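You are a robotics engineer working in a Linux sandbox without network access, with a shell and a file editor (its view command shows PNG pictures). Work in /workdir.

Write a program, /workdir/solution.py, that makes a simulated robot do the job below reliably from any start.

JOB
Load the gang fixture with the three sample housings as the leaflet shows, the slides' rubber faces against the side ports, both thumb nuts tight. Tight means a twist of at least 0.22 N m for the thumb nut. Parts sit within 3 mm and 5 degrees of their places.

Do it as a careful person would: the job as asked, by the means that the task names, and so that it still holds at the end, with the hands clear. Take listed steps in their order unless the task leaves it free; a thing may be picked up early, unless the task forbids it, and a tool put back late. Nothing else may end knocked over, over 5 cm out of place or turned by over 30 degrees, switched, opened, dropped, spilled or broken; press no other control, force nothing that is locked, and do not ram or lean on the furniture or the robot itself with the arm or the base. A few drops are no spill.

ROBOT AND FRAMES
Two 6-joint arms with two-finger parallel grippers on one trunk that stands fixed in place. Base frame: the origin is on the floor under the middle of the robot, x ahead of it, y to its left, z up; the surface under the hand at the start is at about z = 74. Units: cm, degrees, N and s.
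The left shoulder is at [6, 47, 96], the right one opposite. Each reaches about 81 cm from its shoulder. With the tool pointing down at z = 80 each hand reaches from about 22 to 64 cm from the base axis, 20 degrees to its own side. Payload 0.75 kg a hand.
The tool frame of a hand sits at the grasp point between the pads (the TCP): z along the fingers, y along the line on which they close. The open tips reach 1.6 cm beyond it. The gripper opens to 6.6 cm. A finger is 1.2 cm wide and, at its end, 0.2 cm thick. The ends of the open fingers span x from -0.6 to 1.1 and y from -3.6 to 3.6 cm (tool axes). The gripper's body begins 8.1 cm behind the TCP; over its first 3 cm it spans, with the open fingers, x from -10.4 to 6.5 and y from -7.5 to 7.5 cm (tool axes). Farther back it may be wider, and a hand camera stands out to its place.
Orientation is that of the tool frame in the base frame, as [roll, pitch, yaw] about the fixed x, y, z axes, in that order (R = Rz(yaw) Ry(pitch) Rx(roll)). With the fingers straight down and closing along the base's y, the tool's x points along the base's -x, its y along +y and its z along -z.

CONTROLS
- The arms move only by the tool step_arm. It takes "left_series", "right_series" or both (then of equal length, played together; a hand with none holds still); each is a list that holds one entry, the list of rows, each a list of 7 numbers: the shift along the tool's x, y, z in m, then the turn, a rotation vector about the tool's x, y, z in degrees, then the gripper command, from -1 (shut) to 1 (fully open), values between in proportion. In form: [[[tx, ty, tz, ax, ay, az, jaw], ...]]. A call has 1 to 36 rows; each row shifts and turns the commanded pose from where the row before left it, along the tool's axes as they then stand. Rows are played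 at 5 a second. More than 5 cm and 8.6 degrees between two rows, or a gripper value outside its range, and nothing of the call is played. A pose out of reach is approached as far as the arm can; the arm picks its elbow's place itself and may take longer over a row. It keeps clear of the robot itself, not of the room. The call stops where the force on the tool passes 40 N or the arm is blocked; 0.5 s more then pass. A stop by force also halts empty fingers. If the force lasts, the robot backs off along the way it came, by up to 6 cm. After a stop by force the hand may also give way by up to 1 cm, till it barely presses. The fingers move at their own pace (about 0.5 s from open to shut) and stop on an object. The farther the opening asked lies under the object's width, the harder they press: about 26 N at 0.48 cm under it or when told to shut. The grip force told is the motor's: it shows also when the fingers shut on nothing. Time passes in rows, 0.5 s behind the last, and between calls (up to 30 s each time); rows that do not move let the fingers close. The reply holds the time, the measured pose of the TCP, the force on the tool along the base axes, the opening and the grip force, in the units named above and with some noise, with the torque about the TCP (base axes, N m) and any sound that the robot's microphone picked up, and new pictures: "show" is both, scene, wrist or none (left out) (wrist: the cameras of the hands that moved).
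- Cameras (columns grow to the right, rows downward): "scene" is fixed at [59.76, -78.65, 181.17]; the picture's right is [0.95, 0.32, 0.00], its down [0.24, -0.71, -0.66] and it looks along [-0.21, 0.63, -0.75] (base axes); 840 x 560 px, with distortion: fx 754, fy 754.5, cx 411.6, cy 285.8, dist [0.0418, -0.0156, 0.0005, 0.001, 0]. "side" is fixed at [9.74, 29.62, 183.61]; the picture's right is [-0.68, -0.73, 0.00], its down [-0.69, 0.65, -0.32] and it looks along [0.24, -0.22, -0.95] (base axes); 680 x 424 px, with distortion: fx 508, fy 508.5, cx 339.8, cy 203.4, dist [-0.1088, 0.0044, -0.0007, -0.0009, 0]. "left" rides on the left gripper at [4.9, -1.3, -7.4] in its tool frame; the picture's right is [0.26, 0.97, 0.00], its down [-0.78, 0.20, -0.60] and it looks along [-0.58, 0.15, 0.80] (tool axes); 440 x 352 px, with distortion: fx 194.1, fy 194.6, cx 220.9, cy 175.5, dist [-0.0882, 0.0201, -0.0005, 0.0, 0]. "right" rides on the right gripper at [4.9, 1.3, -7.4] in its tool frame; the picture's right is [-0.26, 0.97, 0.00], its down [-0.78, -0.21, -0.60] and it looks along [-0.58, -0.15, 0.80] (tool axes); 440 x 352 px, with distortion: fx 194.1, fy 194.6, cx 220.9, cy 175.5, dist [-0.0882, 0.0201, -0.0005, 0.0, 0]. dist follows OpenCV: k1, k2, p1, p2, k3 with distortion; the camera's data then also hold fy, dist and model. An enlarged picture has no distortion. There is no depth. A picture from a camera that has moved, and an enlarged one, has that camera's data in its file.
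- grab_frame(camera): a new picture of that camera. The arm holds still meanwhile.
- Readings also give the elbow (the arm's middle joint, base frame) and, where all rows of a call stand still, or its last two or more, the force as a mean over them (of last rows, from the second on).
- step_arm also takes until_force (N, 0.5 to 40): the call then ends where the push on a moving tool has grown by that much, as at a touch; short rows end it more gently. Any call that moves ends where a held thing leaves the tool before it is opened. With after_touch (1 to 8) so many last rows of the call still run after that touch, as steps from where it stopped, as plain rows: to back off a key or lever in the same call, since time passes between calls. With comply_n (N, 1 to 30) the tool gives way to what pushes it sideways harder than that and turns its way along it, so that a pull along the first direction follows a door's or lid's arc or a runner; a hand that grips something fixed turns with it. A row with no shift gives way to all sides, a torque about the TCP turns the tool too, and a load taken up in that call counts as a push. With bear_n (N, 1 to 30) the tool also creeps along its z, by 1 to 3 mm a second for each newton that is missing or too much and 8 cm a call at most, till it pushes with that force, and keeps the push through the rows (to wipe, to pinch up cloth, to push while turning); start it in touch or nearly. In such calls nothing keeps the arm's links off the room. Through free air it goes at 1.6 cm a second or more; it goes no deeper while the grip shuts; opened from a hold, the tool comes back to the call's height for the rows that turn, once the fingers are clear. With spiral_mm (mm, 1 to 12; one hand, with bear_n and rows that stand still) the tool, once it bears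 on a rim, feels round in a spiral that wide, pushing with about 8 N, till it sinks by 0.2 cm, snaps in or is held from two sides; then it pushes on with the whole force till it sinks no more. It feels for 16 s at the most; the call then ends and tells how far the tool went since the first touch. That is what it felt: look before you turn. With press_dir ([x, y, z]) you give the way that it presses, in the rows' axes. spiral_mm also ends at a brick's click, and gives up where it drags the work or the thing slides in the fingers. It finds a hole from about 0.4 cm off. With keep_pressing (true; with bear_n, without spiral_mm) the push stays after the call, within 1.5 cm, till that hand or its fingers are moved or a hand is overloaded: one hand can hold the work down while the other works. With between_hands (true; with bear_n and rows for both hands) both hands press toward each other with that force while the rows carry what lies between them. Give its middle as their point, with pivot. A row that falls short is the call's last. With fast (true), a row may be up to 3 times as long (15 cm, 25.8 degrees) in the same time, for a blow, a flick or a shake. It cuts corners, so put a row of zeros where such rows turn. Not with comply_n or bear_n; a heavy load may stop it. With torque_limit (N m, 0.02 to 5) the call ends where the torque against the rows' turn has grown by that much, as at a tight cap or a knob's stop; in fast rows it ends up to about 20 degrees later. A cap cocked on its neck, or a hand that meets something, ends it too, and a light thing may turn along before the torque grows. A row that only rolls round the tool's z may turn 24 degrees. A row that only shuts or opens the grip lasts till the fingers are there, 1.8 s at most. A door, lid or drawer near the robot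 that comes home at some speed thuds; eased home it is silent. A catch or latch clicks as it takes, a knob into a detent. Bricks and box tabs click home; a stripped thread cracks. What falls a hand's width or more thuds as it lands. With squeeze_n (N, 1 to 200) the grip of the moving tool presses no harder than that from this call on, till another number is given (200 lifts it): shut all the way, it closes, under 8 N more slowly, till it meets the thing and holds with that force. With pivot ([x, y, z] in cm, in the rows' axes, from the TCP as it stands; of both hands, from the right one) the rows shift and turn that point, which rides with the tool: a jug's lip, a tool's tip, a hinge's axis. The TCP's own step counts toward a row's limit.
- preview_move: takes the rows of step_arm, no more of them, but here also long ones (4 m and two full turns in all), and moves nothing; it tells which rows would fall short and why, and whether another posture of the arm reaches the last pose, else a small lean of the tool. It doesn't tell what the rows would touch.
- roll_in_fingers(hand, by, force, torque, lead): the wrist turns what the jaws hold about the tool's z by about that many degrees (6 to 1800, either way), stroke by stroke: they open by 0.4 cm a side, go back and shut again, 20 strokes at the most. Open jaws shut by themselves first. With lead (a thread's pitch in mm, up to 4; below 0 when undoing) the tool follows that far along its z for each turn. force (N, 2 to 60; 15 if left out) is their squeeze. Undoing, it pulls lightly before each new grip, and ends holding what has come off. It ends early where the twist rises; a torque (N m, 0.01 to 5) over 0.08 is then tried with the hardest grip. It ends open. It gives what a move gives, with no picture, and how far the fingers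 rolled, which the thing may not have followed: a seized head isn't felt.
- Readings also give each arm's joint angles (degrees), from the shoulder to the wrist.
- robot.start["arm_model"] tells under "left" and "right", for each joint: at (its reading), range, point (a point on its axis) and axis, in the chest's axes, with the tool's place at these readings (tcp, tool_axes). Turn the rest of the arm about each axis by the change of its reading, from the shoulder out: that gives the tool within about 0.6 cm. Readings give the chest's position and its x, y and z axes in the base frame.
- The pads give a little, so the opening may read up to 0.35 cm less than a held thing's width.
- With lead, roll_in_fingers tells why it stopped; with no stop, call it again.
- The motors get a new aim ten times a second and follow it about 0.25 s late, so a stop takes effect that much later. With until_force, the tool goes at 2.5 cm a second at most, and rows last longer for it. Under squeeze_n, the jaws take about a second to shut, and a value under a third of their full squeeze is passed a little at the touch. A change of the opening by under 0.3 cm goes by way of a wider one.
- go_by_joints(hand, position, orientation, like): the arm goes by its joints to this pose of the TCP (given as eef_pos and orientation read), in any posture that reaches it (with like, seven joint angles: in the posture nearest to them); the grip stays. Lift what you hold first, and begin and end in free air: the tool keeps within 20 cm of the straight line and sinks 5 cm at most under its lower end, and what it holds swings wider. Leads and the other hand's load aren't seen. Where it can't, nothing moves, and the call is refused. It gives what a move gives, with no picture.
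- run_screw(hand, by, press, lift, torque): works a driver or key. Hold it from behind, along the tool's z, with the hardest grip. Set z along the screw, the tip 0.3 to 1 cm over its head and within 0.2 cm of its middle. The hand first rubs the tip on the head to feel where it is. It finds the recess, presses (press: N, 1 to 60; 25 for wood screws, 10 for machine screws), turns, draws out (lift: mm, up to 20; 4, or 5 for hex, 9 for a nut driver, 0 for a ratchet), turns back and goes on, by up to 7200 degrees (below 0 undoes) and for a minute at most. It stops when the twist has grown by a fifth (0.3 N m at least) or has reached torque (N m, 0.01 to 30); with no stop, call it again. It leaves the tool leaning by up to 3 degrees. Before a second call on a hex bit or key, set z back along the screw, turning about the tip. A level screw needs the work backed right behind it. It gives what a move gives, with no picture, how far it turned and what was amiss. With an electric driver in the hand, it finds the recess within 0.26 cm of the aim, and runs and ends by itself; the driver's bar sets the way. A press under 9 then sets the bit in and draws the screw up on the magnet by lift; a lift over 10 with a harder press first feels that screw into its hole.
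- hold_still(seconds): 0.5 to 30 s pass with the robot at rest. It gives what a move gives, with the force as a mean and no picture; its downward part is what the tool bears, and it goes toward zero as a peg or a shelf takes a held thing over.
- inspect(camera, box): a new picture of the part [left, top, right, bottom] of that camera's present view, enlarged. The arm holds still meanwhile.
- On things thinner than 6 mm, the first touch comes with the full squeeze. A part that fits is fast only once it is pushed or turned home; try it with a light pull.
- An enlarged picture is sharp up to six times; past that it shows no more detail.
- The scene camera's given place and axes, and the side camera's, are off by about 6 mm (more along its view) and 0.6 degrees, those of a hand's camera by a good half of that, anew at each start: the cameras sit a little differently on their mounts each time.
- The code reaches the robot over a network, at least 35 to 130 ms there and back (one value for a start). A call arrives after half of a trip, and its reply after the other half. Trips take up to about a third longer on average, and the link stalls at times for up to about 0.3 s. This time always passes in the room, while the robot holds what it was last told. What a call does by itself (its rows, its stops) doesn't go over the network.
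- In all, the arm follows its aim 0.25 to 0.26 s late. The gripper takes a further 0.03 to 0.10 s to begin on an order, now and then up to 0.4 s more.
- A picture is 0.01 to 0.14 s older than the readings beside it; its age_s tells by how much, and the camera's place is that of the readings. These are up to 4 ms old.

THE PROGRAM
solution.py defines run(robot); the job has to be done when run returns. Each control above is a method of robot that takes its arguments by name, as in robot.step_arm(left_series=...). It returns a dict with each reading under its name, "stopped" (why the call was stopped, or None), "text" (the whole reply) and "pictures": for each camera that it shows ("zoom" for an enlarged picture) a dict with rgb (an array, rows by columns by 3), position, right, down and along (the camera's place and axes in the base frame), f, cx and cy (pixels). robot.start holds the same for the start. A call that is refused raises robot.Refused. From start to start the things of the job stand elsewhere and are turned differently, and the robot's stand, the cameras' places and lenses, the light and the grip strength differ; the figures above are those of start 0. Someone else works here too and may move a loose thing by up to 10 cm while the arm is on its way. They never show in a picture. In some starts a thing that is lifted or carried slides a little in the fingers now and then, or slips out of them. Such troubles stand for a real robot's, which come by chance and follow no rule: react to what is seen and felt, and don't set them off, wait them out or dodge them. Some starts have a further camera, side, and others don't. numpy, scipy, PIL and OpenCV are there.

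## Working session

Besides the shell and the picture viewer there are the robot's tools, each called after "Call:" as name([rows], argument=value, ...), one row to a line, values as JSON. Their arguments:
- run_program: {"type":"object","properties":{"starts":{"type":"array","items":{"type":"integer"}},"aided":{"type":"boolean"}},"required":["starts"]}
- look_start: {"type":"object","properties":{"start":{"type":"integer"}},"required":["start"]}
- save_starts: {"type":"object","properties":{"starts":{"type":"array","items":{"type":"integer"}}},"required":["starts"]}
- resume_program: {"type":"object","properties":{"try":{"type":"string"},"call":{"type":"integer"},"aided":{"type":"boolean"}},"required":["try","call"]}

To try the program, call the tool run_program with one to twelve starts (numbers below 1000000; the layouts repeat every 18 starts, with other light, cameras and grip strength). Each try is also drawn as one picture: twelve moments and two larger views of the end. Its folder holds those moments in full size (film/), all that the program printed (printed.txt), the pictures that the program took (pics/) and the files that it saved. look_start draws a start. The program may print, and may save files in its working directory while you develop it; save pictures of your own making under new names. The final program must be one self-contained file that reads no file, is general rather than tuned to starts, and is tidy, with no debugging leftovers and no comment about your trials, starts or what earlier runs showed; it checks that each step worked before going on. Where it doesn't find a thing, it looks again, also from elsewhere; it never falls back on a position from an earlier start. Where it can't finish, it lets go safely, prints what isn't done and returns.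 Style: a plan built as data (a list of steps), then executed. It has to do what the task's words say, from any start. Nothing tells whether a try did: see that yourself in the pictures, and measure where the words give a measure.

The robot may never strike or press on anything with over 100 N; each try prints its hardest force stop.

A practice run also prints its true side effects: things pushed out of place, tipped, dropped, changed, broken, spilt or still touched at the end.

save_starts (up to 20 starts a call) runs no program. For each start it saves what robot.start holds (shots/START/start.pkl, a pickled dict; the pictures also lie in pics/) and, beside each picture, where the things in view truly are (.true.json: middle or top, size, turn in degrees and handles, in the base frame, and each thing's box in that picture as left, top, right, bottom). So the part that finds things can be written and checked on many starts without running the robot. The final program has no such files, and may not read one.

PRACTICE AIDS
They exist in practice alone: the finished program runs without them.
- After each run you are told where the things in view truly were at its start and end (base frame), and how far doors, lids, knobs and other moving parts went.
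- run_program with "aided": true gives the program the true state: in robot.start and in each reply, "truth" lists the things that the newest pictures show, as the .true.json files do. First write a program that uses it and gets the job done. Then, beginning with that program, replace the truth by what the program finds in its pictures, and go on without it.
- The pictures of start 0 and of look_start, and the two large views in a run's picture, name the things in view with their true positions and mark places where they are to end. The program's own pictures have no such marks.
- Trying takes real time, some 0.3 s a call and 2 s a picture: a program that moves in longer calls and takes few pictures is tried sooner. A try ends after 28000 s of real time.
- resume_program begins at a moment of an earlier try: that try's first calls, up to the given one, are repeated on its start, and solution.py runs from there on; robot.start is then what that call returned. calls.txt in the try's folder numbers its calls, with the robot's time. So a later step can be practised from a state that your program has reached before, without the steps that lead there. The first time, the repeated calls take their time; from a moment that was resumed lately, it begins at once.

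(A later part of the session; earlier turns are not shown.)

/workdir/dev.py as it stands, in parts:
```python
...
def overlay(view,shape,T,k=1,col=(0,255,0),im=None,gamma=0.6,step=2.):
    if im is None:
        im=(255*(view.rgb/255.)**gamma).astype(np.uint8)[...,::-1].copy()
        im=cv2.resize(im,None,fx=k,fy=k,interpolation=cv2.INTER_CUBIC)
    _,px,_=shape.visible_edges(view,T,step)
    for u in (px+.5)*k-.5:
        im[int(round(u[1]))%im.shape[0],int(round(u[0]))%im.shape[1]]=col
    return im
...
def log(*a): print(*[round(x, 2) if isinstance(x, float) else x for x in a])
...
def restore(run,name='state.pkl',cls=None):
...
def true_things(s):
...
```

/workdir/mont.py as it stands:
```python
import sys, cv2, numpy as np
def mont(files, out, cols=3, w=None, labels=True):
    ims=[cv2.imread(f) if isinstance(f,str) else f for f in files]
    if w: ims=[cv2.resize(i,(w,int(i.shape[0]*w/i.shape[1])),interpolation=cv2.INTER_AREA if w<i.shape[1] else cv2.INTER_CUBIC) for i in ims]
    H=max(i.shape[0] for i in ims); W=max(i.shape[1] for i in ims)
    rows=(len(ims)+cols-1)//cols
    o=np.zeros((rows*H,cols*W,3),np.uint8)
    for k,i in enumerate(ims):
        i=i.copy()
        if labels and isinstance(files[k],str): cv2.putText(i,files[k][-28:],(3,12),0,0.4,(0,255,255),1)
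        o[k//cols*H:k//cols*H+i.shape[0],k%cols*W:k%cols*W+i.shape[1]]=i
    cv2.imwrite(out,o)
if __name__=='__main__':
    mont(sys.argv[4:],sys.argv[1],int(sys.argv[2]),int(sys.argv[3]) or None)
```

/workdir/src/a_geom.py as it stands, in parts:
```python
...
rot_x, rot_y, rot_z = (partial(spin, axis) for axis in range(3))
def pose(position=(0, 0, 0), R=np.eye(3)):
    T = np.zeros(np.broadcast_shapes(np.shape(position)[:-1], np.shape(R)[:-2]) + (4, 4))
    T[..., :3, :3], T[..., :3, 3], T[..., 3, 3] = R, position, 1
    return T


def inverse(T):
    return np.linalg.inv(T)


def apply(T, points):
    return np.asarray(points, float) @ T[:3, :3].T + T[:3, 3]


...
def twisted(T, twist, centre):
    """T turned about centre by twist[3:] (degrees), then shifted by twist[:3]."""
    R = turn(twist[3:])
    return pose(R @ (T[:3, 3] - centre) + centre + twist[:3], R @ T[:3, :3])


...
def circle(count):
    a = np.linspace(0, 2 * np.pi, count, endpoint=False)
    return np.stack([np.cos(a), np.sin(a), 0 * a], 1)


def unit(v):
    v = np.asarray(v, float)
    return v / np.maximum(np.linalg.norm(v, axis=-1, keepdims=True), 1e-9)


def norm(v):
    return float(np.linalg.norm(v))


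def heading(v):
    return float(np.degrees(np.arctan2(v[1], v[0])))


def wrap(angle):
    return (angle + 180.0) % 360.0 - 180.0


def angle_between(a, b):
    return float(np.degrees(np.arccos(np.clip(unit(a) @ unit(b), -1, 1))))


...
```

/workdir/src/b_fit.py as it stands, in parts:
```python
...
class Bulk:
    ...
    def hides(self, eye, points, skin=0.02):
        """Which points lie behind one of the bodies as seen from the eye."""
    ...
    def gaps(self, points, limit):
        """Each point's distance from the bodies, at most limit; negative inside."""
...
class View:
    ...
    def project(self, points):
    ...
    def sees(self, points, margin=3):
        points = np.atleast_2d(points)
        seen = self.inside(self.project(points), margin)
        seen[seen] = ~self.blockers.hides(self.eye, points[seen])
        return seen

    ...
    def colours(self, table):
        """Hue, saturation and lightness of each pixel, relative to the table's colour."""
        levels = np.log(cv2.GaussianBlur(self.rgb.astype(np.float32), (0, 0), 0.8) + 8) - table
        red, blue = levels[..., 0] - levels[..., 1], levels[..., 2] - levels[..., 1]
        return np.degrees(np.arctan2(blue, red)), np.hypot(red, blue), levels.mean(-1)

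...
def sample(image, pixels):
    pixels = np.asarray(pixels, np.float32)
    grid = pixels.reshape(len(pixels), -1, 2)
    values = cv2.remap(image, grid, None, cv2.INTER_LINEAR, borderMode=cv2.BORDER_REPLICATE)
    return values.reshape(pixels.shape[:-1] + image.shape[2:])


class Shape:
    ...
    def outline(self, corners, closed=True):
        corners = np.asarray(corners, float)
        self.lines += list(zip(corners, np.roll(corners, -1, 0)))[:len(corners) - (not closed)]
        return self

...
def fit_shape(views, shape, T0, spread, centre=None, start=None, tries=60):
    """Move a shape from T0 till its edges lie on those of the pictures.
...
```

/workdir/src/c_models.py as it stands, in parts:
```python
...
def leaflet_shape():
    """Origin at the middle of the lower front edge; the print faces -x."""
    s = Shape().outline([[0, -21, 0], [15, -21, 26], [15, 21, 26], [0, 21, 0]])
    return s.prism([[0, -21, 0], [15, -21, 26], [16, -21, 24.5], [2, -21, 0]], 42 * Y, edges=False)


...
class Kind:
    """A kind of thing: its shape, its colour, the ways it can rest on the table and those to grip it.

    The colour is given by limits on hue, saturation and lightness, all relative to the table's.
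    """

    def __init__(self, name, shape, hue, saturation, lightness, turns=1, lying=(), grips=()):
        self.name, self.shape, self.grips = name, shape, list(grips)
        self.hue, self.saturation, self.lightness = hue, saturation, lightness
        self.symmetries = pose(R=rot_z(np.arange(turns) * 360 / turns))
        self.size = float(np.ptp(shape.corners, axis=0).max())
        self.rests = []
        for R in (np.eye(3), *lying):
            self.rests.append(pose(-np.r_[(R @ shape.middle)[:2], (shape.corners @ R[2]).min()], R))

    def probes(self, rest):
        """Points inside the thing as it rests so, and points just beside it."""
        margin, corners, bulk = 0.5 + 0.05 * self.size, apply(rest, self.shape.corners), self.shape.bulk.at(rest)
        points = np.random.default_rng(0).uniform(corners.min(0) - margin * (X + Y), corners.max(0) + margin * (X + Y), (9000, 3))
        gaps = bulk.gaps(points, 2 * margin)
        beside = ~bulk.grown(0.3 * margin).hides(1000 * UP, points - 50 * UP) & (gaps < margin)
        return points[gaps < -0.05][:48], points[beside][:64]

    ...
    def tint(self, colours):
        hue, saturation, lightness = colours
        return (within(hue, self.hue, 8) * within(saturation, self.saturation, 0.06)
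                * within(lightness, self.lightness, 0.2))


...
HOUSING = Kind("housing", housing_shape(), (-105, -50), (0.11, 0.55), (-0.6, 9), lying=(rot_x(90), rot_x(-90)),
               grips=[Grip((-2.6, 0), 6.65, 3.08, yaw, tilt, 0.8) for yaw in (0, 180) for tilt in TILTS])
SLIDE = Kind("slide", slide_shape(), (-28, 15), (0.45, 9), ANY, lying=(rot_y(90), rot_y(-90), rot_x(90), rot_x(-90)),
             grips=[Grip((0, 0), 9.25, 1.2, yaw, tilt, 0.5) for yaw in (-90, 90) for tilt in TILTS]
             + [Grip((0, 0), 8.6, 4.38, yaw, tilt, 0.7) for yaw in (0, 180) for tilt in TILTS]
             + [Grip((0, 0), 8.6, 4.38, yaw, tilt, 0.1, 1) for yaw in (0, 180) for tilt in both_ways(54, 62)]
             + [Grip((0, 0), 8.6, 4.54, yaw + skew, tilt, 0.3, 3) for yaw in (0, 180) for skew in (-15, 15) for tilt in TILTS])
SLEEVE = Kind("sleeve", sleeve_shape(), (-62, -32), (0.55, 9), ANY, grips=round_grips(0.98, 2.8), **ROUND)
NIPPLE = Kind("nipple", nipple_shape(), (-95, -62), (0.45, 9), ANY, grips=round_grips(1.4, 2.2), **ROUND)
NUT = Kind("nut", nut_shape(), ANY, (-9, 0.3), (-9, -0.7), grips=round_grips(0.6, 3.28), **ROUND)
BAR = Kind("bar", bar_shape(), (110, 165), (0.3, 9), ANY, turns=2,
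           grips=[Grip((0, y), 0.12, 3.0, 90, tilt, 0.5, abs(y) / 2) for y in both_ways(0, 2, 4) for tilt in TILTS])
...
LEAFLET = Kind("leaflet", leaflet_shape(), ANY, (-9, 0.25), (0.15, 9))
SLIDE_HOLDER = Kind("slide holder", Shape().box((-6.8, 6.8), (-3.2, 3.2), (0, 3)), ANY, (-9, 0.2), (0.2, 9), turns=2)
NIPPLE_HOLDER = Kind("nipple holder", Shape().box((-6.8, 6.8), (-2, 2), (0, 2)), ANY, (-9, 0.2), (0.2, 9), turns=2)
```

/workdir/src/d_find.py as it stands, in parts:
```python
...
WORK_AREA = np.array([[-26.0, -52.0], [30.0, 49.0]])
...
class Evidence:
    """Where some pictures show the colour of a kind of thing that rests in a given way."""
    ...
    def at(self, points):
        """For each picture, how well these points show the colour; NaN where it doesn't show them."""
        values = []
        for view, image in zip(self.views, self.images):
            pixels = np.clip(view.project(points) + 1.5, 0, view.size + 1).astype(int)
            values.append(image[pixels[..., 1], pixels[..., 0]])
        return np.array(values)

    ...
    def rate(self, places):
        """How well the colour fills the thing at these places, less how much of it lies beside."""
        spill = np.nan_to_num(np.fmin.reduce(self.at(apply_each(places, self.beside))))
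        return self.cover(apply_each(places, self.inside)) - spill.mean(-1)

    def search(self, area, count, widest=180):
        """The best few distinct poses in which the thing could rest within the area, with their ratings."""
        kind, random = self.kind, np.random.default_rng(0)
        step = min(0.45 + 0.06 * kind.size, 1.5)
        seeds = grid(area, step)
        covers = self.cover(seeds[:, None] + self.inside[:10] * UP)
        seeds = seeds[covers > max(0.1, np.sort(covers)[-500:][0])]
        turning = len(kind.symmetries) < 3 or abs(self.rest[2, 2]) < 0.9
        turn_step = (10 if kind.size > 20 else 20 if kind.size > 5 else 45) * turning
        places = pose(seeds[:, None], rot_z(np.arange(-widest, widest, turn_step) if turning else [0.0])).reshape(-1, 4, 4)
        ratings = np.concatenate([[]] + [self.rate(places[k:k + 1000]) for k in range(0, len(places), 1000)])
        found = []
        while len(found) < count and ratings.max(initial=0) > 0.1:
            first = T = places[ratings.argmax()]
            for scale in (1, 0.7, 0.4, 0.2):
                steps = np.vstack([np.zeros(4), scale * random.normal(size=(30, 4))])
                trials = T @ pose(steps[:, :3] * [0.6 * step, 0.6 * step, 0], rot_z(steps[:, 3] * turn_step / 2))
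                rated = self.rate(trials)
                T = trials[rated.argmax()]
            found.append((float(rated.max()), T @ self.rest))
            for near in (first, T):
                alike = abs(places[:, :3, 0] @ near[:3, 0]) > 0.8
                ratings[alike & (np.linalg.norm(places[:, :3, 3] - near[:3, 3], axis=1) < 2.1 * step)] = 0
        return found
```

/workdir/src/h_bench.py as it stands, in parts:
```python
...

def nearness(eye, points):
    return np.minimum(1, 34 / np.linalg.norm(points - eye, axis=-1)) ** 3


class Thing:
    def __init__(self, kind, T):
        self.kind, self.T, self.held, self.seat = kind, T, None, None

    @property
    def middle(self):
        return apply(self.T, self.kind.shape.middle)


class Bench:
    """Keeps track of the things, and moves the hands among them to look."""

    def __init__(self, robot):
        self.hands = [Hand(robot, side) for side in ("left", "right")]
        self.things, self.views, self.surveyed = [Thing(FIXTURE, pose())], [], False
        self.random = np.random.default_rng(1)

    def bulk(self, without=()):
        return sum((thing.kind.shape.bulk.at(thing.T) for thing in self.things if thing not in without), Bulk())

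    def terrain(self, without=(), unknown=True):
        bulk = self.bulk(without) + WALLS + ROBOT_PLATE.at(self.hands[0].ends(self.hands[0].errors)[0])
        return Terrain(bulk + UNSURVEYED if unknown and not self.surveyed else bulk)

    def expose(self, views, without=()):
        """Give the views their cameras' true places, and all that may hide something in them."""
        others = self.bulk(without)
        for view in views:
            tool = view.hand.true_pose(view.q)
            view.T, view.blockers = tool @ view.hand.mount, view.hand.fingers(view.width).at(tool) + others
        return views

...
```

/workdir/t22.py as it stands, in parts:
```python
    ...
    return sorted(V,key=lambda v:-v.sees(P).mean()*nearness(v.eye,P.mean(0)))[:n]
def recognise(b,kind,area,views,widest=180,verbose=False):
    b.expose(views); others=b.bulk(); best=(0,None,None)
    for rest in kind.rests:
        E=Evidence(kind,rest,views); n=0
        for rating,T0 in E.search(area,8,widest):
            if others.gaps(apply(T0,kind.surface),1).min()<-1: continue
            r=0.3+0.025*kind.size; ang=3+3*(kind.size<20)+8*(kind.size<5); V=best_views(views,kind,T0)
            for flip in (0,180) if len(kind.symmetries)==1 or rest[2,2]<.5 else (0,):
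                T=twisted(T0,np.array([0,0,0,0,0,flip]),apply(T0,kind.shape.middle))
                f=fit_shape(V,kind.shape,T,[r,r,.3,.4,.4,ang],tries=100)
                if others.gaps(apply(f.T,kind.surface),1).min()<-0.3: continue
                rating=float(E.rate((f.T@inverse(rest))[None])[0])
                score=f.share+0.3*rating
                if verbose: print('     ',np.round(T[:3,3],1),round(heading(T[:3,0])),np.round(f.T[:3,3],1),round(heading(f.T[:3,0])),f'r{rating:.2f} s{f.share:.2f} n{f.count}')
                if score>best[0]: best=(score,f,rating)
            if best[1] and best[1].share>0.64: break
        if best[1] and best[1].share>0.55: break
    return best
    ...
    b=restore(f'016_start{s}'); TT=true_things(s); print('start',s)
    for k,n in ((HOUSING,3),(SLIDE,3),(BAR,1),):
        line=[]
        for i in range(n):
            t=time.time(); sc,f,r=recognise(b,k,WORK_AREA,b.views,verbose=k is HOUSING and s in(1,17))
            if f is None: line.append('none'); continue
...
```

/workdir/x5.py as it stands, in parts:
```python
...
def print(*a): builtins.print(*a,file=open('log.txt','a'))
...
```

View /workdir/tmp/o.png

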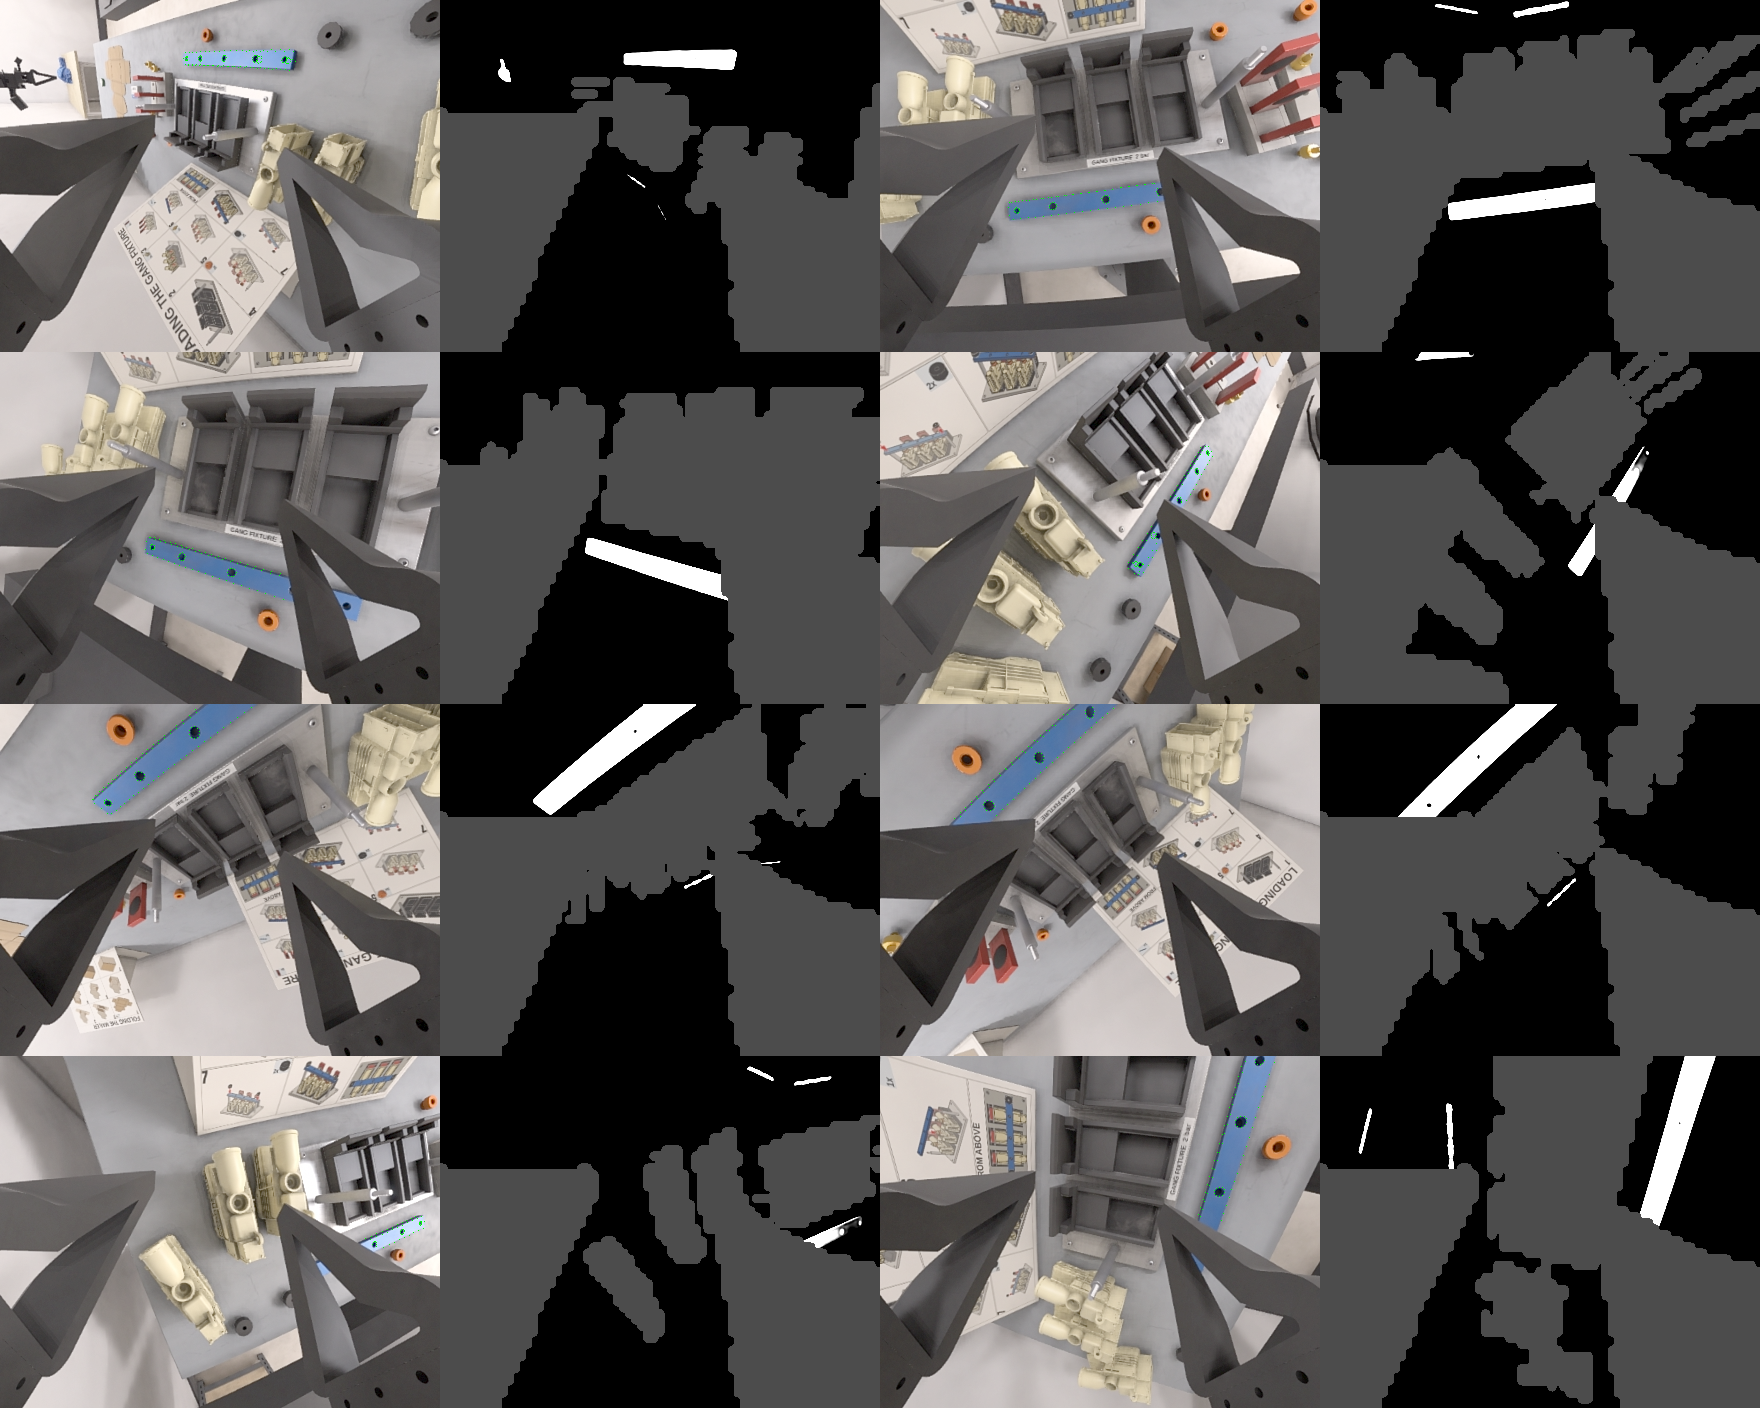

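```bash
cd /workdir && python3 - <<'E'
p='src/a_geom.py'; s=open(p).read()
s=s.rstrip('\n')+'''


def spread_out(points, count):
    """So many of the points, each as far as can be from those before it."""
    chosen, apart = [], 99 - np.linalg.norm(points - points.mean(0), axis=1)
    for _ in range(count):
        chosen.append(points[apart.argmax()])
        apart = np.minimum(apart, np.linalg.norm(points - chosen[-1], axis=1))
    return np.array(chosen)
'''
open(p,'w').write(s)
p='src/c_models.py'; s=open(p).read()
s=s.replace("return points[gaps < -0.05][:48], points[beside][:64]","return spread_out(points[gaps < -0.05][:200], 48), spread_out(points[beside][:300], 64)")
s=s.replace("""    def probes(self, rest):""","""    def probes(self, rest):""")
open(p,'w').write(s)
s=open('t22.py').read()
s=s.replace("            if best[1] and best[1].share>0.64: break\n","").replace("            if others.gaps(apply(T0","            if best[1] and best[1].share>0.58 and rating<best[2]-0.1: break\n            if others.gaps(apply(T0")
s=s.replace("verbose=k is HOUSING and s in(1,17)","verbose=False").replace("(BAR,1),","(BAR,1),(SLEEVE,3),(NIPPLE,3),(NUT,2)")
open('t22.py','w').write(s)
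E
python3 t22.py 1 4 6 > tmp/a.txt & python3 t22.py 9 13 17 > tmp/b.txt; wait; cat tmp/a.txt tmp/b.txt
```

```text
start 1
   housing d0.05 a0 r0.76 s0.63 6.5s | d0.09 a-1 r0.80 s0.61 3.5s | d0.39 a-2 r0.68 s0.65 4.1s
   slide d0.09 a1 r0.30 s0.78 2.9s | d0.08 a1 r0.24 s0.80 3.1s | d0.08 a1 r0.24 s0.80 2.7s
   bar d0.07 a180 r0.91 s0.91 2.2s
   sleeve d0.08 a0 r0.69 s0.72 1.5s | d0.07 a0 r0.53 s0.91 1.2s | d0.08 a0 r0.50 s0.82 1.4s
   nipple d0.06 a0 r0.52 s0.71 1.3s | d0.06 a0 r0.59 s0.70 1.4s | d0.06 a0 r0.59 s0.70 1.3s
   nut d0.03 a0 r0.72 s0.85 1.6s | d0.01 a0 r0.54 s0.81 1.6s
start 4
   housing d0.04 a0 r0.87 s0.74 3.5s | d0.12 a0 r0.84 s0.70 4.1s | d0.03 a-0 r0.74 s0.72 4.1s
   slide d0.06 a-0 r0.49 s0.75 1.3s | d0.06 a0 r0.32 s0.74 2.4s | d0.06 a1 r0.30 s0.72 1.7s
   bar d0.11 a-180 r0.92 s0.94 1.6s
   sleeve d0.07 a0 r0.77 s0.75 1.5s | d0.11 a0 r0.80 s0.66 1.3s | d0.06 a0 r0.46 s0.74 1.8s
   nipple d0.11 a0 r0.61 s0.72 1.1s | d0.20 a0 r0.56 s0.71 1.1s | d0.10 a0 r0.56 s0.70 1.1s
   nut d0.08 a0 r0.72 s0.95 1.4s | d0.08 a0 r0.66 s0.96 1.7s
start 6
   housing d0.07 a0 r0.96 s0.62 3.1s | d0.13 a-0 r0.73 s0.69 3.4s | d0.17 a0 r0.59 s0.70 5.5s
   slide d0.10 a-0 r0.37 s0.75 3.3s | d0.09 a-1 r0.38 s0.72 2.1s | d0.17 a0 r0.40 s0.70 1.7s
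   bar d0.21 a0 r0.96 s0.93 2.3s
   sleeve d0.13 a0 r0.77 s0.76 2.4s | d0.15 a0 r0.87 s0.68 1.6s | d0.12 a0 r0.74 s0.65 1.6s
   nipple d0.10 a0 r0.54 s0.70 1.5s | d0.16 a0 r0.57 s0.69 1.5s | d0.18 a0 r0.56 s0.70 1.7s
   nut d0.17 a0 r0.77 s0.83 2.2s | d0.08 a0 r0.58 s0.87 2.4s
start 9
   housing d0.17 a0 r0.80 s0.76 5.5s | d0.09 a-0 r0.86 s0.69 3.5s | d0.16 a0 r0.58 s0.71 4.1s
   slide d0.09 a0 r0.38 s0.84 2.7s | d0.09 a1 r0.31 s0.82 2.2s | d0.09 a0 r0.24 s0.83 3.4s
   bar d0.07 a-0 r0.97 s0.94 2.2s
   sleeve d0.15 a0 r0.75 s0.80 1.4s | d0.07 a0 r0.70 s0.79 2.7s | d0.12 a0 r0.55 s0.80 2.5s
   nipple d0.09 a0 r0.52 s0.81 1.8s | d0.05 a0 r0.45 s0.77 1.4s | d0.08 a0 r0.26 s0.78 1.3s
   nut d0.13 a0 r0.53 s0.92 1.9s | d0.13 a0 r0.48 s0.91 1.9s
start 13
   housing d0.10 a-0 r0.86 s0.69 4.0s | d0.13 a-0 r0.83 s0.68 3.0s | d0.07 a-1 r0.58 s0.73 3.4s
   slide d0.15 a-1 r0.39 s0.81 1.2s | d0.15 a-1 r0.26 s0.81 2.4s | d0.15 a-1 r0.26 s0.81 2.2s
   bar d0.06 a0 r0.84 s0.90 1.5s
   sleeve d0.07 a0 r0.81 s0.76 1.3s | d0.09 a0 r0.68 s0.80 1.2s | d0.08 a0 r0.67 s0.76 1.2s
   nipple d0.06 a0 r0.62 s0.82 1.1s | d0.06 a0 r0.60 s0.74 1.0s | d0.17 a0 r0.46 s0.83 1.1s
   nut d0.16 a0 r0.83 s0.90 1.5s | d0.17 a0 r0.61 s0.90 1.5s
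start 17
   housing d0.41 a-0 r0.65 s0.64 4.3s | d0.36 a1 r0.71 s0.63 4.7s | d0.19 a-0 r0.65 s0.58 4.4s
   slide d0.09 a1 r0.26 s0.70 3.8s | d0.06 a0 r0.27 s0.70 3.4s | d0.10 a-0 r0.23 s0.65 2.0s
   bar d0.24 a179 r0.81 s0.82 2.4s
   sleeve d0.11 a0 r0.61 s0.74 2.5s | d0.11 a0 r0.50 s0.74 2.4s | d0.11 a0 r0.50 s0.74 2.2s
   nipple d0.06 a0 r0.56 s0.78 1.5s | d0.07 a0 r0.50 s0.75 1.5s | d0.07 a0 r0.54 s0.72 1.5s
   nut d0.12 a0 r0.54 s0.84 2.6s | d0.13 a0 r0.58 s0.84 2.1s
```

```bash
cd /workdir && python3 - <<'E'
p='src/c_models.py'; s=open(p).read()
s=s.replace("def __init__(self, name, shape, hue, saturation, lightness, turns=1, lying=(), grips=()):\n        self.name, self.shape, self.grips = name, shape, list(grips)",
"def __init__(self, name, shape, hue, saturation, lightness, turns=1, lying=(), grips=(), mark=None):\n        self.name, self.shape, self.grips, self.mark = name, shape, list(grips), mark")
s=s.replace("""    The colour is given by limits on hue, saturation and lightness, all relative to the table's.
""","""    The colour is given by limits on hue, saturation and lightness, all relative to the table's.
    mark lists points of a patch that has another colour.
""")
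s=s.replace("""lying=(rot_y(90), rot_y(-90), rot_x(90), rot_x(-90)),
""","""lying=(rot_y(90), rot_y(-90), rot_x(90), rot_x(-90)),
             mark=1.2 * circle(8) @ rot_y(90) + [-0.66, 0, 7],
""")
open(p,'w').write(s)
p='src/d_find.py'; s=open(p).read()
s=s.replace("    def search(self","""    def mark(self, T):
        \"\"\"How little of the colour shows where the thing's mark would be.\"\"\"
        if self.kind.mark is None:
            return 0.0
        facing = [not self.kind.shape.bulk.at(T).hides(view.eye, apply(T, self.kind.mark)).any() for view in self.views]
        values = self.at(apply(T, self.kind.mark))[facing]
        return 0.5 - (np.nansum(values) + 0.5) / (np.isfinite(values).sum() + 1)

    def search(self""")
s=s.rstrip('\n')+'''


def nearness(eye, points):
    return np.minimum(1, 34 / np.linalg.norm(points - eye, axis=-1)) ** 3


def recognise(kind, area, views, others, widest=180):
    """The pose of the most convincing thing of a kind that the views show in the area, clear of the others."""
    best, best_score, best_rating = None, 0.0, 0.0
    shift, swing = 0.3 + 0.025 * kind.size, 3 + 3 * (kind.size < 20) + 8 * (kind.size < 5)
    for rest in kind.rests:
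        evidence = Evidence(kind, rest, views)
        for rating, rough in evidence.search(area, 8, widest):
            if rating < best_rating - 0.1:
                break
            points = apply(rough @ inverse(rest), evidence.inside)
            near = sorted(views, key=lambda view: -(view.sees(points) * nearness(view.eye, points)).sum())[:4]
            for flip in (0, 180) if widest > 90 and (len(kind.symmetries) == 1 or abs(rest[2, 2]) < 0.5) else (0,):
                start = twisted(rough, np.r_[0, 0, 0, 0, 0, flip], apply(rough, kind.shape.middle))
                fit = fit_shape(near, kind.shape, start, [shift, shift, 0.3, 0.4, 0.4, swing], tries=100)
                place = fit.T @ inverse(rest)
                rating = float(evidence.rate(place[None])[0])
                score = fit.share + 0.3 * (rating + evidence.mark(fit.T))
                clear = (others.gaps(apply(place, evidence.inside), 1) < 0).mean() < 0.15
                log("   candidate", kind.name, fit.T[:3, 3], round(heading(fit.T[:, 0])), rating, fit.share, fit.count, score, clear)
                if clear and fit.share > 0.55 and fit.count > 20 and score > best_score:
                    best, best_score, best_rating = fit.T, score, rating
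        if best is not None:
            return best
'''
open(p,'w').write(s)
p='src/h_bench.py'; s=open(p).read()
s=s.replace('''def nearness(eye, points):
    return np.minimum(1, 34 / np.linalg.norm(points - eye, axis=-1)) ** 3


''','')
open(p,'w').write(s)
E
cat > t22.py <<'E'
from dev import *
import sys, dev
for s in map(int,sys.argv[1:]):
    b=restore(f'016_start{s}'); TT=true_things(s); print('start',s)
    for k,n in ((HOUSING,3),(SLIDE,3),(BAR,1),(SLEEVE,3),(NIPPLE,3),(NUT,2),(LEAFLET,1),(NIPPLE_HOLDER,1)):
        line=[]; dev.log=log if k in (LEAFLET,NIPPLE_HOLDER) else lambda *a:0
        for i in range(n):
            area=[[10,-20],[36,20]] if k is LEAFLET else WORK_AREA
            t=time.time(); T=recognise(k,area,b.expose(b.views),b.bulk(),30 if k is LEAFLET else 180)
            if T is None: line.append('none'); continue
            th=Thing(k,T); b.things.append(th)
            if n==1 and k is not BAR: line.append(f'{T[:3,3]} {heading(T[:,0]):.0f}'); continue
            x=min((x for x in TT if x.kind is k),key=lambda x:norm(x.middle-th.middle)); TT.remove(x)
            line.append(f'd{norm(x.middle-th.middle):.2f} a{wrap(heading(T[:3,0])-heading(x.T[:3,0])) if len(k.symmetries)<3 else angle_between(T[:3,2],x.T[:3,2]):.0f} {time.time()-t:.1f}s')
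        if k is SLIDE:
            H=b.things[-1].T.copy(); H[:3,3]=np.mean([t.T[:3,3] for t in b.things[-3:]],0)*[1,1,0]; b.things.append(Thing(SLIDE_HOLDER,H))
        print('  ',k.name,' | '.join(line))
E
python3 t22.py 1 4 6 > tmp/a.txt & python3 t22.py 9 13 17 > tmp/b.txt; wait; cat tmp/a.txt tmp/b.txt
```

```text
start 1
   housing d0.05 a1 6.0s | d0.10 a-1 3.7s | d0.24 a-1 4.5s
   slide d0.12 a-180 3.6s | d0.07 a2 3.4s | d0.06 a2 2.4s
   bar d0.07 a180 2.2s
   sleeve d0.08 a0 1.9s | d0.09 a0 2.3s | d0.04 a0 1.8s
   nipple d0.06 a0 1.3s | d0.10 a0 1.7s | d0.08 a179 4.7s
   nut d0.03 a0 2.0s | d0.07 a0 2.4s
   candidate leaflet [ 21.94 -10.82   0.11] 12 0.3 0.34 126 0.43 True
   candidate leaflet [ 18.12 -12.32  -0.58] 16 0.31 0.43 171 0.52 True
   candidate leaflet [ 12.26 -10.27   0.42] 3 0.2 1.0 385 1.06 True
   candidate leaflet [26.09 -8.59 -0.24] -7 0.24 0.42 144 0.49 True
   candidate leaflet [ 24.18 -11.96  -0.27] 5 0.32 0.52 182 0.61 True
   candidate leaflet [ 20.63 -10.28  -0.14] -11 0.25 0.54 183 0.61 True
   candidate leaflet [ 21.3  -15.86  -0.21] -6 0.15 0.45 154 0.5 True
   candidate leaflet [22.62 -2.68  0.07] -7 0.18 0.4 122 0.46 True
   leaflet [ 12.26 -10.27   0.42] 3
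   candidate nipple holder [  2.03 -32.99  -0.05] 0 0.6 0.84 275 1.02 True
   candidate nipple holder [-0.13 14.59 -0.32] -180 0.47 0.51 142 0.65 False
   candidate nipple holder [  2.03 -32.99  -0.05] 0 0.61 0.84 275 1.02 True
   candidate nipple holder [ 24.63 -29.23  -0.08] 3 0.47 0.7 53 0.84 True
   nipple holder [  2.03 -32.99  -0.05] -0
start 4
   housing d0.04 a0 4.8s | d0.12 a0 4.4s | d0.03 a-0 4.8s
   slide d0.06 a-0 1.6s | d0.09 a-0 2.6s | d0.06 a0 2.5s
   bar d0.08 a-180 2.7s
   sleeve d0.07 a0 1.9s | d0.11 a0 1.5s | d0.04 a0 1.7s
   nipple d0.11 a0 1.6s | d0.20 a0 1.6s | d0.10 a0 1.3s
   nut d0.08 a0 1.8s | d0.04 a0 2.2s
   candidate leaflet [20.07 22.49 -0.29] -30 0.29 0.47 153 0.56 True
   candidate leaflet [15.13 13.    0.52] 0 0.29 0.98 375 1.07 True
   candidate leaflet [15.13 13.    0.52] 0 0.29 0.98 375 1.07 True
   candidate leaflet [23.4  19.49 -0.28] 3 0.29 0.55 191 0.63 True
   candidate leaflet [15.73 12.86 -0.28] 0 0.39 0.8 303 0.92 True
   candidate leaflet [18.72 17.03 -0.24] -1 0.2 0.56 221 0.62 True
   candidate leaflet [20.86 12.32 -0.34] 0 0.28 0.49 196 0.58 True
   candidate leaflet [13.4   5.24 -0.24] 16 0.3 0.41 143 0.5 True
   leaflet [15.13 13.    0.52] 0
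   candidate nipple holder [ -1.37 -32.07  -0.06] -178 0.6 0.72 276 0.9 True
   candidate nipple holder [ -3.08 -32.14  -0.08] 2 0.6 0.57 201 0.75 True
   candidate nipple holder [26.57 -5.99  0.19] 1 0.6 0.39 98 0.57 True
   candidate nipple holder [-14.04 -28.55  -0.01] -98 0.38 0.2 54 0.32 True
   candidate nipple holder [-16.41 -30.07  -0.06] -139 0.43 0.1 28 0.23 True
   candidate nipple holder [-13.69 -26.56  -0.02] -97 0.33 0.24 60 0.34 True
   candidate nipple holder [ -5.98 -37.03  -0.1 ] 93 0.41 0.27 75 0.39 True
   nipple holder [ -1.37 -32.07  -0.06] -178
start 6
   housing d0.07 a0 4.3s | d0.13 a-0 4.8s | d0.17 a0 5.3s
   slide d0.10 a-0 3.5s | d0.09 a-1 2.1s | d0.17 a0 1.8s
   bar d0.21 a0 2.2s
   sleeve d0.13 a0 2.4s | d0.15 a0 1.7s | d0.12 a0 1.6s
   nipple d0.10 a0 1.7s | d0.16 a0 1.6s | d0.14 a0 1.6s
   nut d0.17 a0 2.2s | d0.08 a0 2.2s
   candidate leaflet [ 21.79 -10.83   0.42] 0 0.31 1.0 413 1.09 True
   candidate leaflet [ 28.43 -11.53  -0.15] -23 0.32 0.44 157 0.54 True
   candidate leaflet [ 21.78 -10.6    0.5 ] 0 0.31 1.0 452 1.09 True
   candidate leaflet [22.13 -0.8  -0.17] 0 0.33 0.67 299 0.77 True
   candidate leaflet [29.32 -0.27 -0.11] -27 0.29 0.46 169 0.55 True
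   candidate leaflet [ 27.45 -13.92  -0.21] -23 0.31 0.36 139 0.45 True
   candidate leaflet [28.1  -9.79 -0.2 ] -21 0.37 0.53 184 0.64 True
   candidate leaflet [ 21.87 -20.24   0.17] 0 0.25 0.68 286 0.75 True
   leaflet [ 21.79 -10.83   0.42] -0
   candidate nipple holder [  1.93 -32.99   0.02] 0 0.69 0.77 254 0.98 True
   candidate nipple holder [  1.93 -32.99   0.02] 0 0.69 0.77 253 0.98 True
   candidate nipple holder [-26.63 -38.69  -0.34] -90 0.52 0.46 119 0.62 True
   candidate nipple holder [-27.52 -35.62   0.07] -90 0.57 0.39 94 0.56 True
   candidate nipple holder [-26.55 -41.78  -0.25] -90 0.52 0.43 120 0.58 True
   nipple holder [  1.93 -32.99   0.02] -0
start 9
   housing d0.17 a0 5.3s | d0.10 a-0 3.4s | d0.13 a0 5.7s
   slide d0.09 a0 3.2s | d0.09 a1 3.5s | d0.18 a-0 2.5s
   bar d0.08 a-0 2.3s
   sleeve d0.15 a0 2.1s | d0.07 a0 2.6s | d0.08 a0 2.0s
   nipple d0.09 a0 1.7s | d0.05 a0 1.7s | d0.24 a179 4.9s
   nut d0.13 a0 2.6s | d0.15 a0 2.4s
   candidate leaflet [20.17 -9.88  0.52] -3 0.29 0.95 374 1.04 True
   candidate leaflet [ 25.37 -12.53  -0.18] 22 0.34 0.42 166 0.52 True
   candidate leaflet [ 19.9  -16.7    0.38] -3 0.26 0.58 279 0.66 True
   candidate leaflet [20.48 -2.9   0.5 ] -3 0.15 0.78 266 0.82 True
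   candidate leaflet [26.74  1.92 -0.22] -19 0.28 0.47 141 0.55 True
   candidate leaflet [ 25.9  -11.92  -0.07] -30 0.27 0.4 194 0.48 True
   candidate leaflet [27.4  -9.44 -0.07] -27 0.3 0.45 187 0.55 True
   candidate leaflet [23.71 -1.37 -0.12] -25 0.27 0.32 112 0.4 True
   leaflet [20.17 -9.88  0.52] -3
   candidate nipple holder [ 30.28 -29.36   0.16] -2 0.55 0.54 32 0.71 True
   candidate nipple holder [  2.01 -33.06  -0.  ] 0 0.55 0.89 232 1.06 True
   candidate nipple holder [ -7.01 -52.45   0.06] -101 0.43 0.2 51 0.33 True
   candidate nipple holder [  2.   -33.06  -0.01] 0 0.56 0.91 236 1.08 True
   candidate nipple holder [ -6.37 -49.34  -0.02] -88 0.03 0.2 56 0.21 True
   candidate nipple holder [ 28.22 -29.25   0.12] 177 0.48 0.49 36 0.64 True
   candidate nipple holder [  4.46 -33.07  -0.02] -180 0.45 0.69 183 0.82 True
   candidate nipple holder [-27.51 -41.68  -0.15] -90 0.72 0.5 132 0.71 True
   nipple holder [  2.   -33.06  -0.01] 0
start 13
   housing d0.10 a-0 4.9s | d0.13 a-0 3.7s | d0.07 a-1 5.1s
   slide d0.15 a-1 1.7s | d0.04 a0 3.2s | d0.10 a-1 2.0s
   bar d0.05 a0 2.6s
   sleeve d0.07 a0 1.7s | d0.09 a0 1.6s | d0.15 a0 1.7s
   nipple d0.06 a0 1.6s | d0.06 a0 1.4s | d0.17 a0 1.6s
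   nut d0.16 a0 2.2s | d0.06 a0 2.1s
   candidate leaflet [26.72 -6.61 -0.31] 21 0.36 0.36 135 0.47 True
   candidate leaflet [20.71 -1.82 -0.13] 1 0.26 0.69 271 0.77 True
   candidate leaflet [20.55 -8.08  0.41] 1 0.29 0.99 320 1.08 True
   candidate leaflet [20.42 -0.1   0.47] 1 0.28 0.74 291 0.82 True
   candidate leaflet [24.65  6.02 -0.19] -27 0.28 0.31 125 0.4 True
   candidate leaflet [23.68  2.14 -0.14] -32 0.26 0.31 121 0.39 True
   candidate leaflet [ 24.35 -10.62  -0.22] 27 0.29 0.39 147 0.47 True
   candidate leaflet [26.17 -8.95 -0.16] -21 0.33 0.4 135 0.5 True
   leaflet [20.55 -8.08  0.41] 1
   candidate nipple holder [  1.9  -33.02  -0.1 ] 0 0.54 0.81 264 0.97 True
   candidate nipple holder [  4.42 -33.02  -0.1 ] 180 0.47 0.62 199 0.76 True
   candidate nipple holder [ -0.57 -33.03  -0.12] 0 0.49 0.61 186 0.76 True
   candidate nipple holder [-27.57 -22.79  -0.08] -90 0.62 0.51 134 0.69 True
   candidate nipple holder [-27.58 -26.55  -0.03] -90 0.63 0.49 128 0.68 True
   candidate nipple holder [-27.56 -21.27  -0.07] -90 0.58 0.51 141 0.68 True
   candidate nipple holder [-27.57 -32.1   -0.02] -90 0.56 0.45 134 0.62 True
   candidate nipple holder [-27.57 -24.29  -0.09] -90 0.62 0.5 138 0.69 True
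   nipple holder [  1.9  -33.02  -0.1 ] -0
start 17
   housing d0.34 a1 4.1s | d0.41 a-0 5.7s | d0.19 a-0 4.7s
   slide d0.06 a0 3.5s | d0.17 a0 2.9s | d0.11 a-1 1.9s
   bar d0.24 a179 2.3s
   sleeve d0.11 a0 2.4s | d0.14 a0 2.3s | d0.12 a0 2.1s
   nipple d0.06 a0 1.5s | d0.16 a0 1.5s | d0.17 a174 3.3s
   nut d0.12 a0 2.8s | d0.16 a0 3.0s
   candidate leaflet [16.12  7.79 -0.21] 9 0.37 0.65 250 0.76 True
   candidate leaflet [16.05  8.22 -0.21] 9 0.4 0.64 245 0.76 True
   candidate leaflet [17.01  1.67 -0.22] 8 0.29 0.75 328 0.84 True
   candidate leaflet [18.58 -9.92 -0.26] -33 0.23 0.37 147 0.44 True
   candidate leaflet [21.1   6.3  -0.25] 28 0.3 0.35 148 0.44 True
   candidate leaflet [17.01  1.67 -0.21] 8 0.29 0.76 328 0.84 True
   candidate leaflet [22.25  3.48 -0.46] -10 0.24 0.38 156 0.45 True
   candidate leaflet [21.23 -7.37 -0.41] -36 0.29 0.29 114 0.37 True
   leaflet [17.01  1.67 -0.21] 8
   candidate nipple holder [  1.95 -33.05   0.04] 0 0.58 0.78 244 0.96 True
   candidate nipple holder [  4.39 -33.05   0.04] 0 0.51 0.57 187 0.72 True
   candidate nipple holder [ -8.81 -34.42  -0.16] -101 0.41 0.18 46 0.3 True
   candidate nipple holder [ -2.81 -37.65   0.01] 69 0.37 0.19 53 0.3 True
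   candidate nipple holder [-11.35 -34.94   0.14] -137 0.44 0.09 29 0.22 True
   candidate nipple holder [-6.98 12.41 -0.18] 61 0.42 0.26 63 0.39 False
   nipple holder [  1.95 -33.05   0.04] -0
```

```bash
cd /workdir && python3 - <<'E'
p='src/c_models.py'; s=open(p).read()
s=s.replace("def __init__(self, name, shape, hue, saturation, lightness, turns=1, lying=(), grips=(), mark=None):\n        self.name, self.shape, self.grips, self.mark = name, shape, list(grips), mark","def __init__(self, name, shape, hue, saturation, lightness, turns=1, lying=(), grips=()):\n        self.name, self.shape, self.grips = name, shape, list(grips)")
s=s.replace("    mark lists points of a patch that has another colour.\n","").replace("             mark=1.2 * circle(8) @ rot_y(90) + [-0.66, 0, 7],\n","")
s=s.replace("""outline([[0, -21, 0], [15, -21, 26], [15, 21, 26], [0, 21, 0]])""","""outline([[0, -21, 0.5], [15, -21, 26.5], [15, 21, 26.5], [0, 21, 0.5]])""")
s=s.replace("[[0, -21, 0], [15, -21, 26], [16, -21, 24.5], [2, -21, 0]]","[[-0.3, -21, 0], [15, -21, 26.5], [16, -21, 24.5], [2, -21, 0]]")
open(p,'w').write(s)
p='src/d_find.py'; s=open(p).read()
a=s.index("    def mark(self"); b=s.index("    def search(self")
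s=s[:a]+s[b:]
s=s.replace("0.3 * (rating + evidence.mark(fit.T))","0.3 * rating")
s=s.replace("if widest > 90 and (len(kind.symmetries) == 1 or abs(rest[2, 2]) < 0.5) else (0,):","if kind is HOUSING or abs(rest[2, 2]) < 0.5 else (0,):")
s=s.rstrip('\n')+'''


def rubber_doubt(T, views):
    """How red, from 0 to 1, the views show the spot where a slide in this pose has its black rubber."""
    spot, reds = apply(T, 1.2 * circle(8) @ rot_y(90) + [-0.66, 0, 7]), [0.5]
    for view in views:
        seen = view.sees(spot) & (unit(spot - view.eye) @ T[:3, 0] > 0.25)
        if seen.any():
            reds += list(sample(SLIDE.tint(view.colours(view.hand.table_colour)), view.project(spot[seen])).ravel())
    return float(np.mean(reds))
'''
open(p,'w').write(s)
E
cat > t23.py <<'E'
from dev import *
ims=[]
for s in (1,4,6,9,13,17):
    b=restore(f'016_start{s}'); TT=true_things(s); b.things+=TT
    for t in TT:
        if t.kind is SLIDE:
            V=b.expose(b.views,[t]); print(s,round(rubber_doubt(t.T,V),2),round(rubber_doubt(t.T@pose(R=rot_z(180)),V),2))
        if t.kind is NIPPLE and t.T[2,2]<.5:
            V=b.expose(b.views,[t]); P=apply(t.T,NIPPLE.surface)
            for v in sorted(V,key=lambda v:-(v.sees(P)*nearness(v.eye,P)).sum())[:2]:
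                im=overlay(v,NIPPLE.shape,t.T,k=6); c=(v.project(t.middle)*6).astype(int); im=np.pad(im,((150,150),(150,150),(0,0)))
                ims.append(im[c[1]:c[1]+300,c[0]:c[0]+300])
cv2.imwrite('tmp/o.png',np.hstack(ims))
E
python3 t23.py
```

```text
1 0.03 0.77
1 0.04 0.06
1 0.03 0.5
4 0.06 0.41
4 0.03 0.94
4 0.02 0.94
6 0.5 0.85
6 0.03 0.71
6 0.01 0.92
9 0.03 0.45
9 0.02 0.94
9 0.02 0.94
13 0.02 0.03
13 0.01 0.06
13 0.03 0.5
17 0.5 0.69
17 0.08 0.46
17 0.01 0.5
```

View /workdir/tmp/o.png

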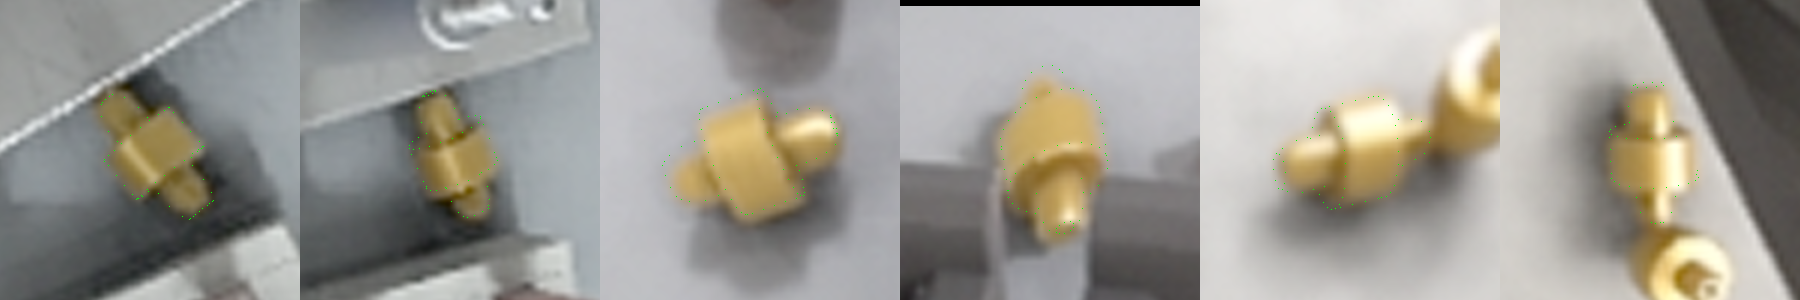

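```bash
cd /workdir && python3 - <<'E'
p='src/d_find.py'; s=open(p).read()
a=s.index("def rubber_doubt")
s=s[:a]+'''def rubber_shown(T, views):
    """From -1 (red) to 1 (black): what the views show where a slide in this pose has its rubber."""
    spot, votes = apply(T, 1.2 * circle(8) @ rot_y(90) + [-0.66, 0, 7]), [0.0]
    for view in views:
        seen = view.sees(spot) & (unit(spot - view.eye) @ T[:3, 0] > 0.25)
        if seen.any():
            colours = view.colours(view.hand.table_colour)
            votes += list(sample(NUT.tint(colours) - SLIDE.tint(colours), view.project(spot[seen])).ravel())
    return float(np.mean(votes))
'''
open(p,'w').write(s)
E
sed -i 's/rubber_doubt/rubber_shown/g' t23.py; python3 t23.py | tr '\n' ';'
```

```text
1 0.86 -0.74;1 0.87 -0.0;1 0.85 0.0;4 0.78 -0.39;4 0.86 -0.89;4 0.86 -0.89;6 0.0 -0.83;6 0.91 -0.69;6 0.9 -0.83;9 0.76 -0.43;9 0.81 -0.89;9 0.86 -0.89;13 0.85 -0.0;13 0.9 0.0;13 0.89 0.0;17 0.0 -0.67;17 0.38 -0.43;17 0.79 0.0;
```

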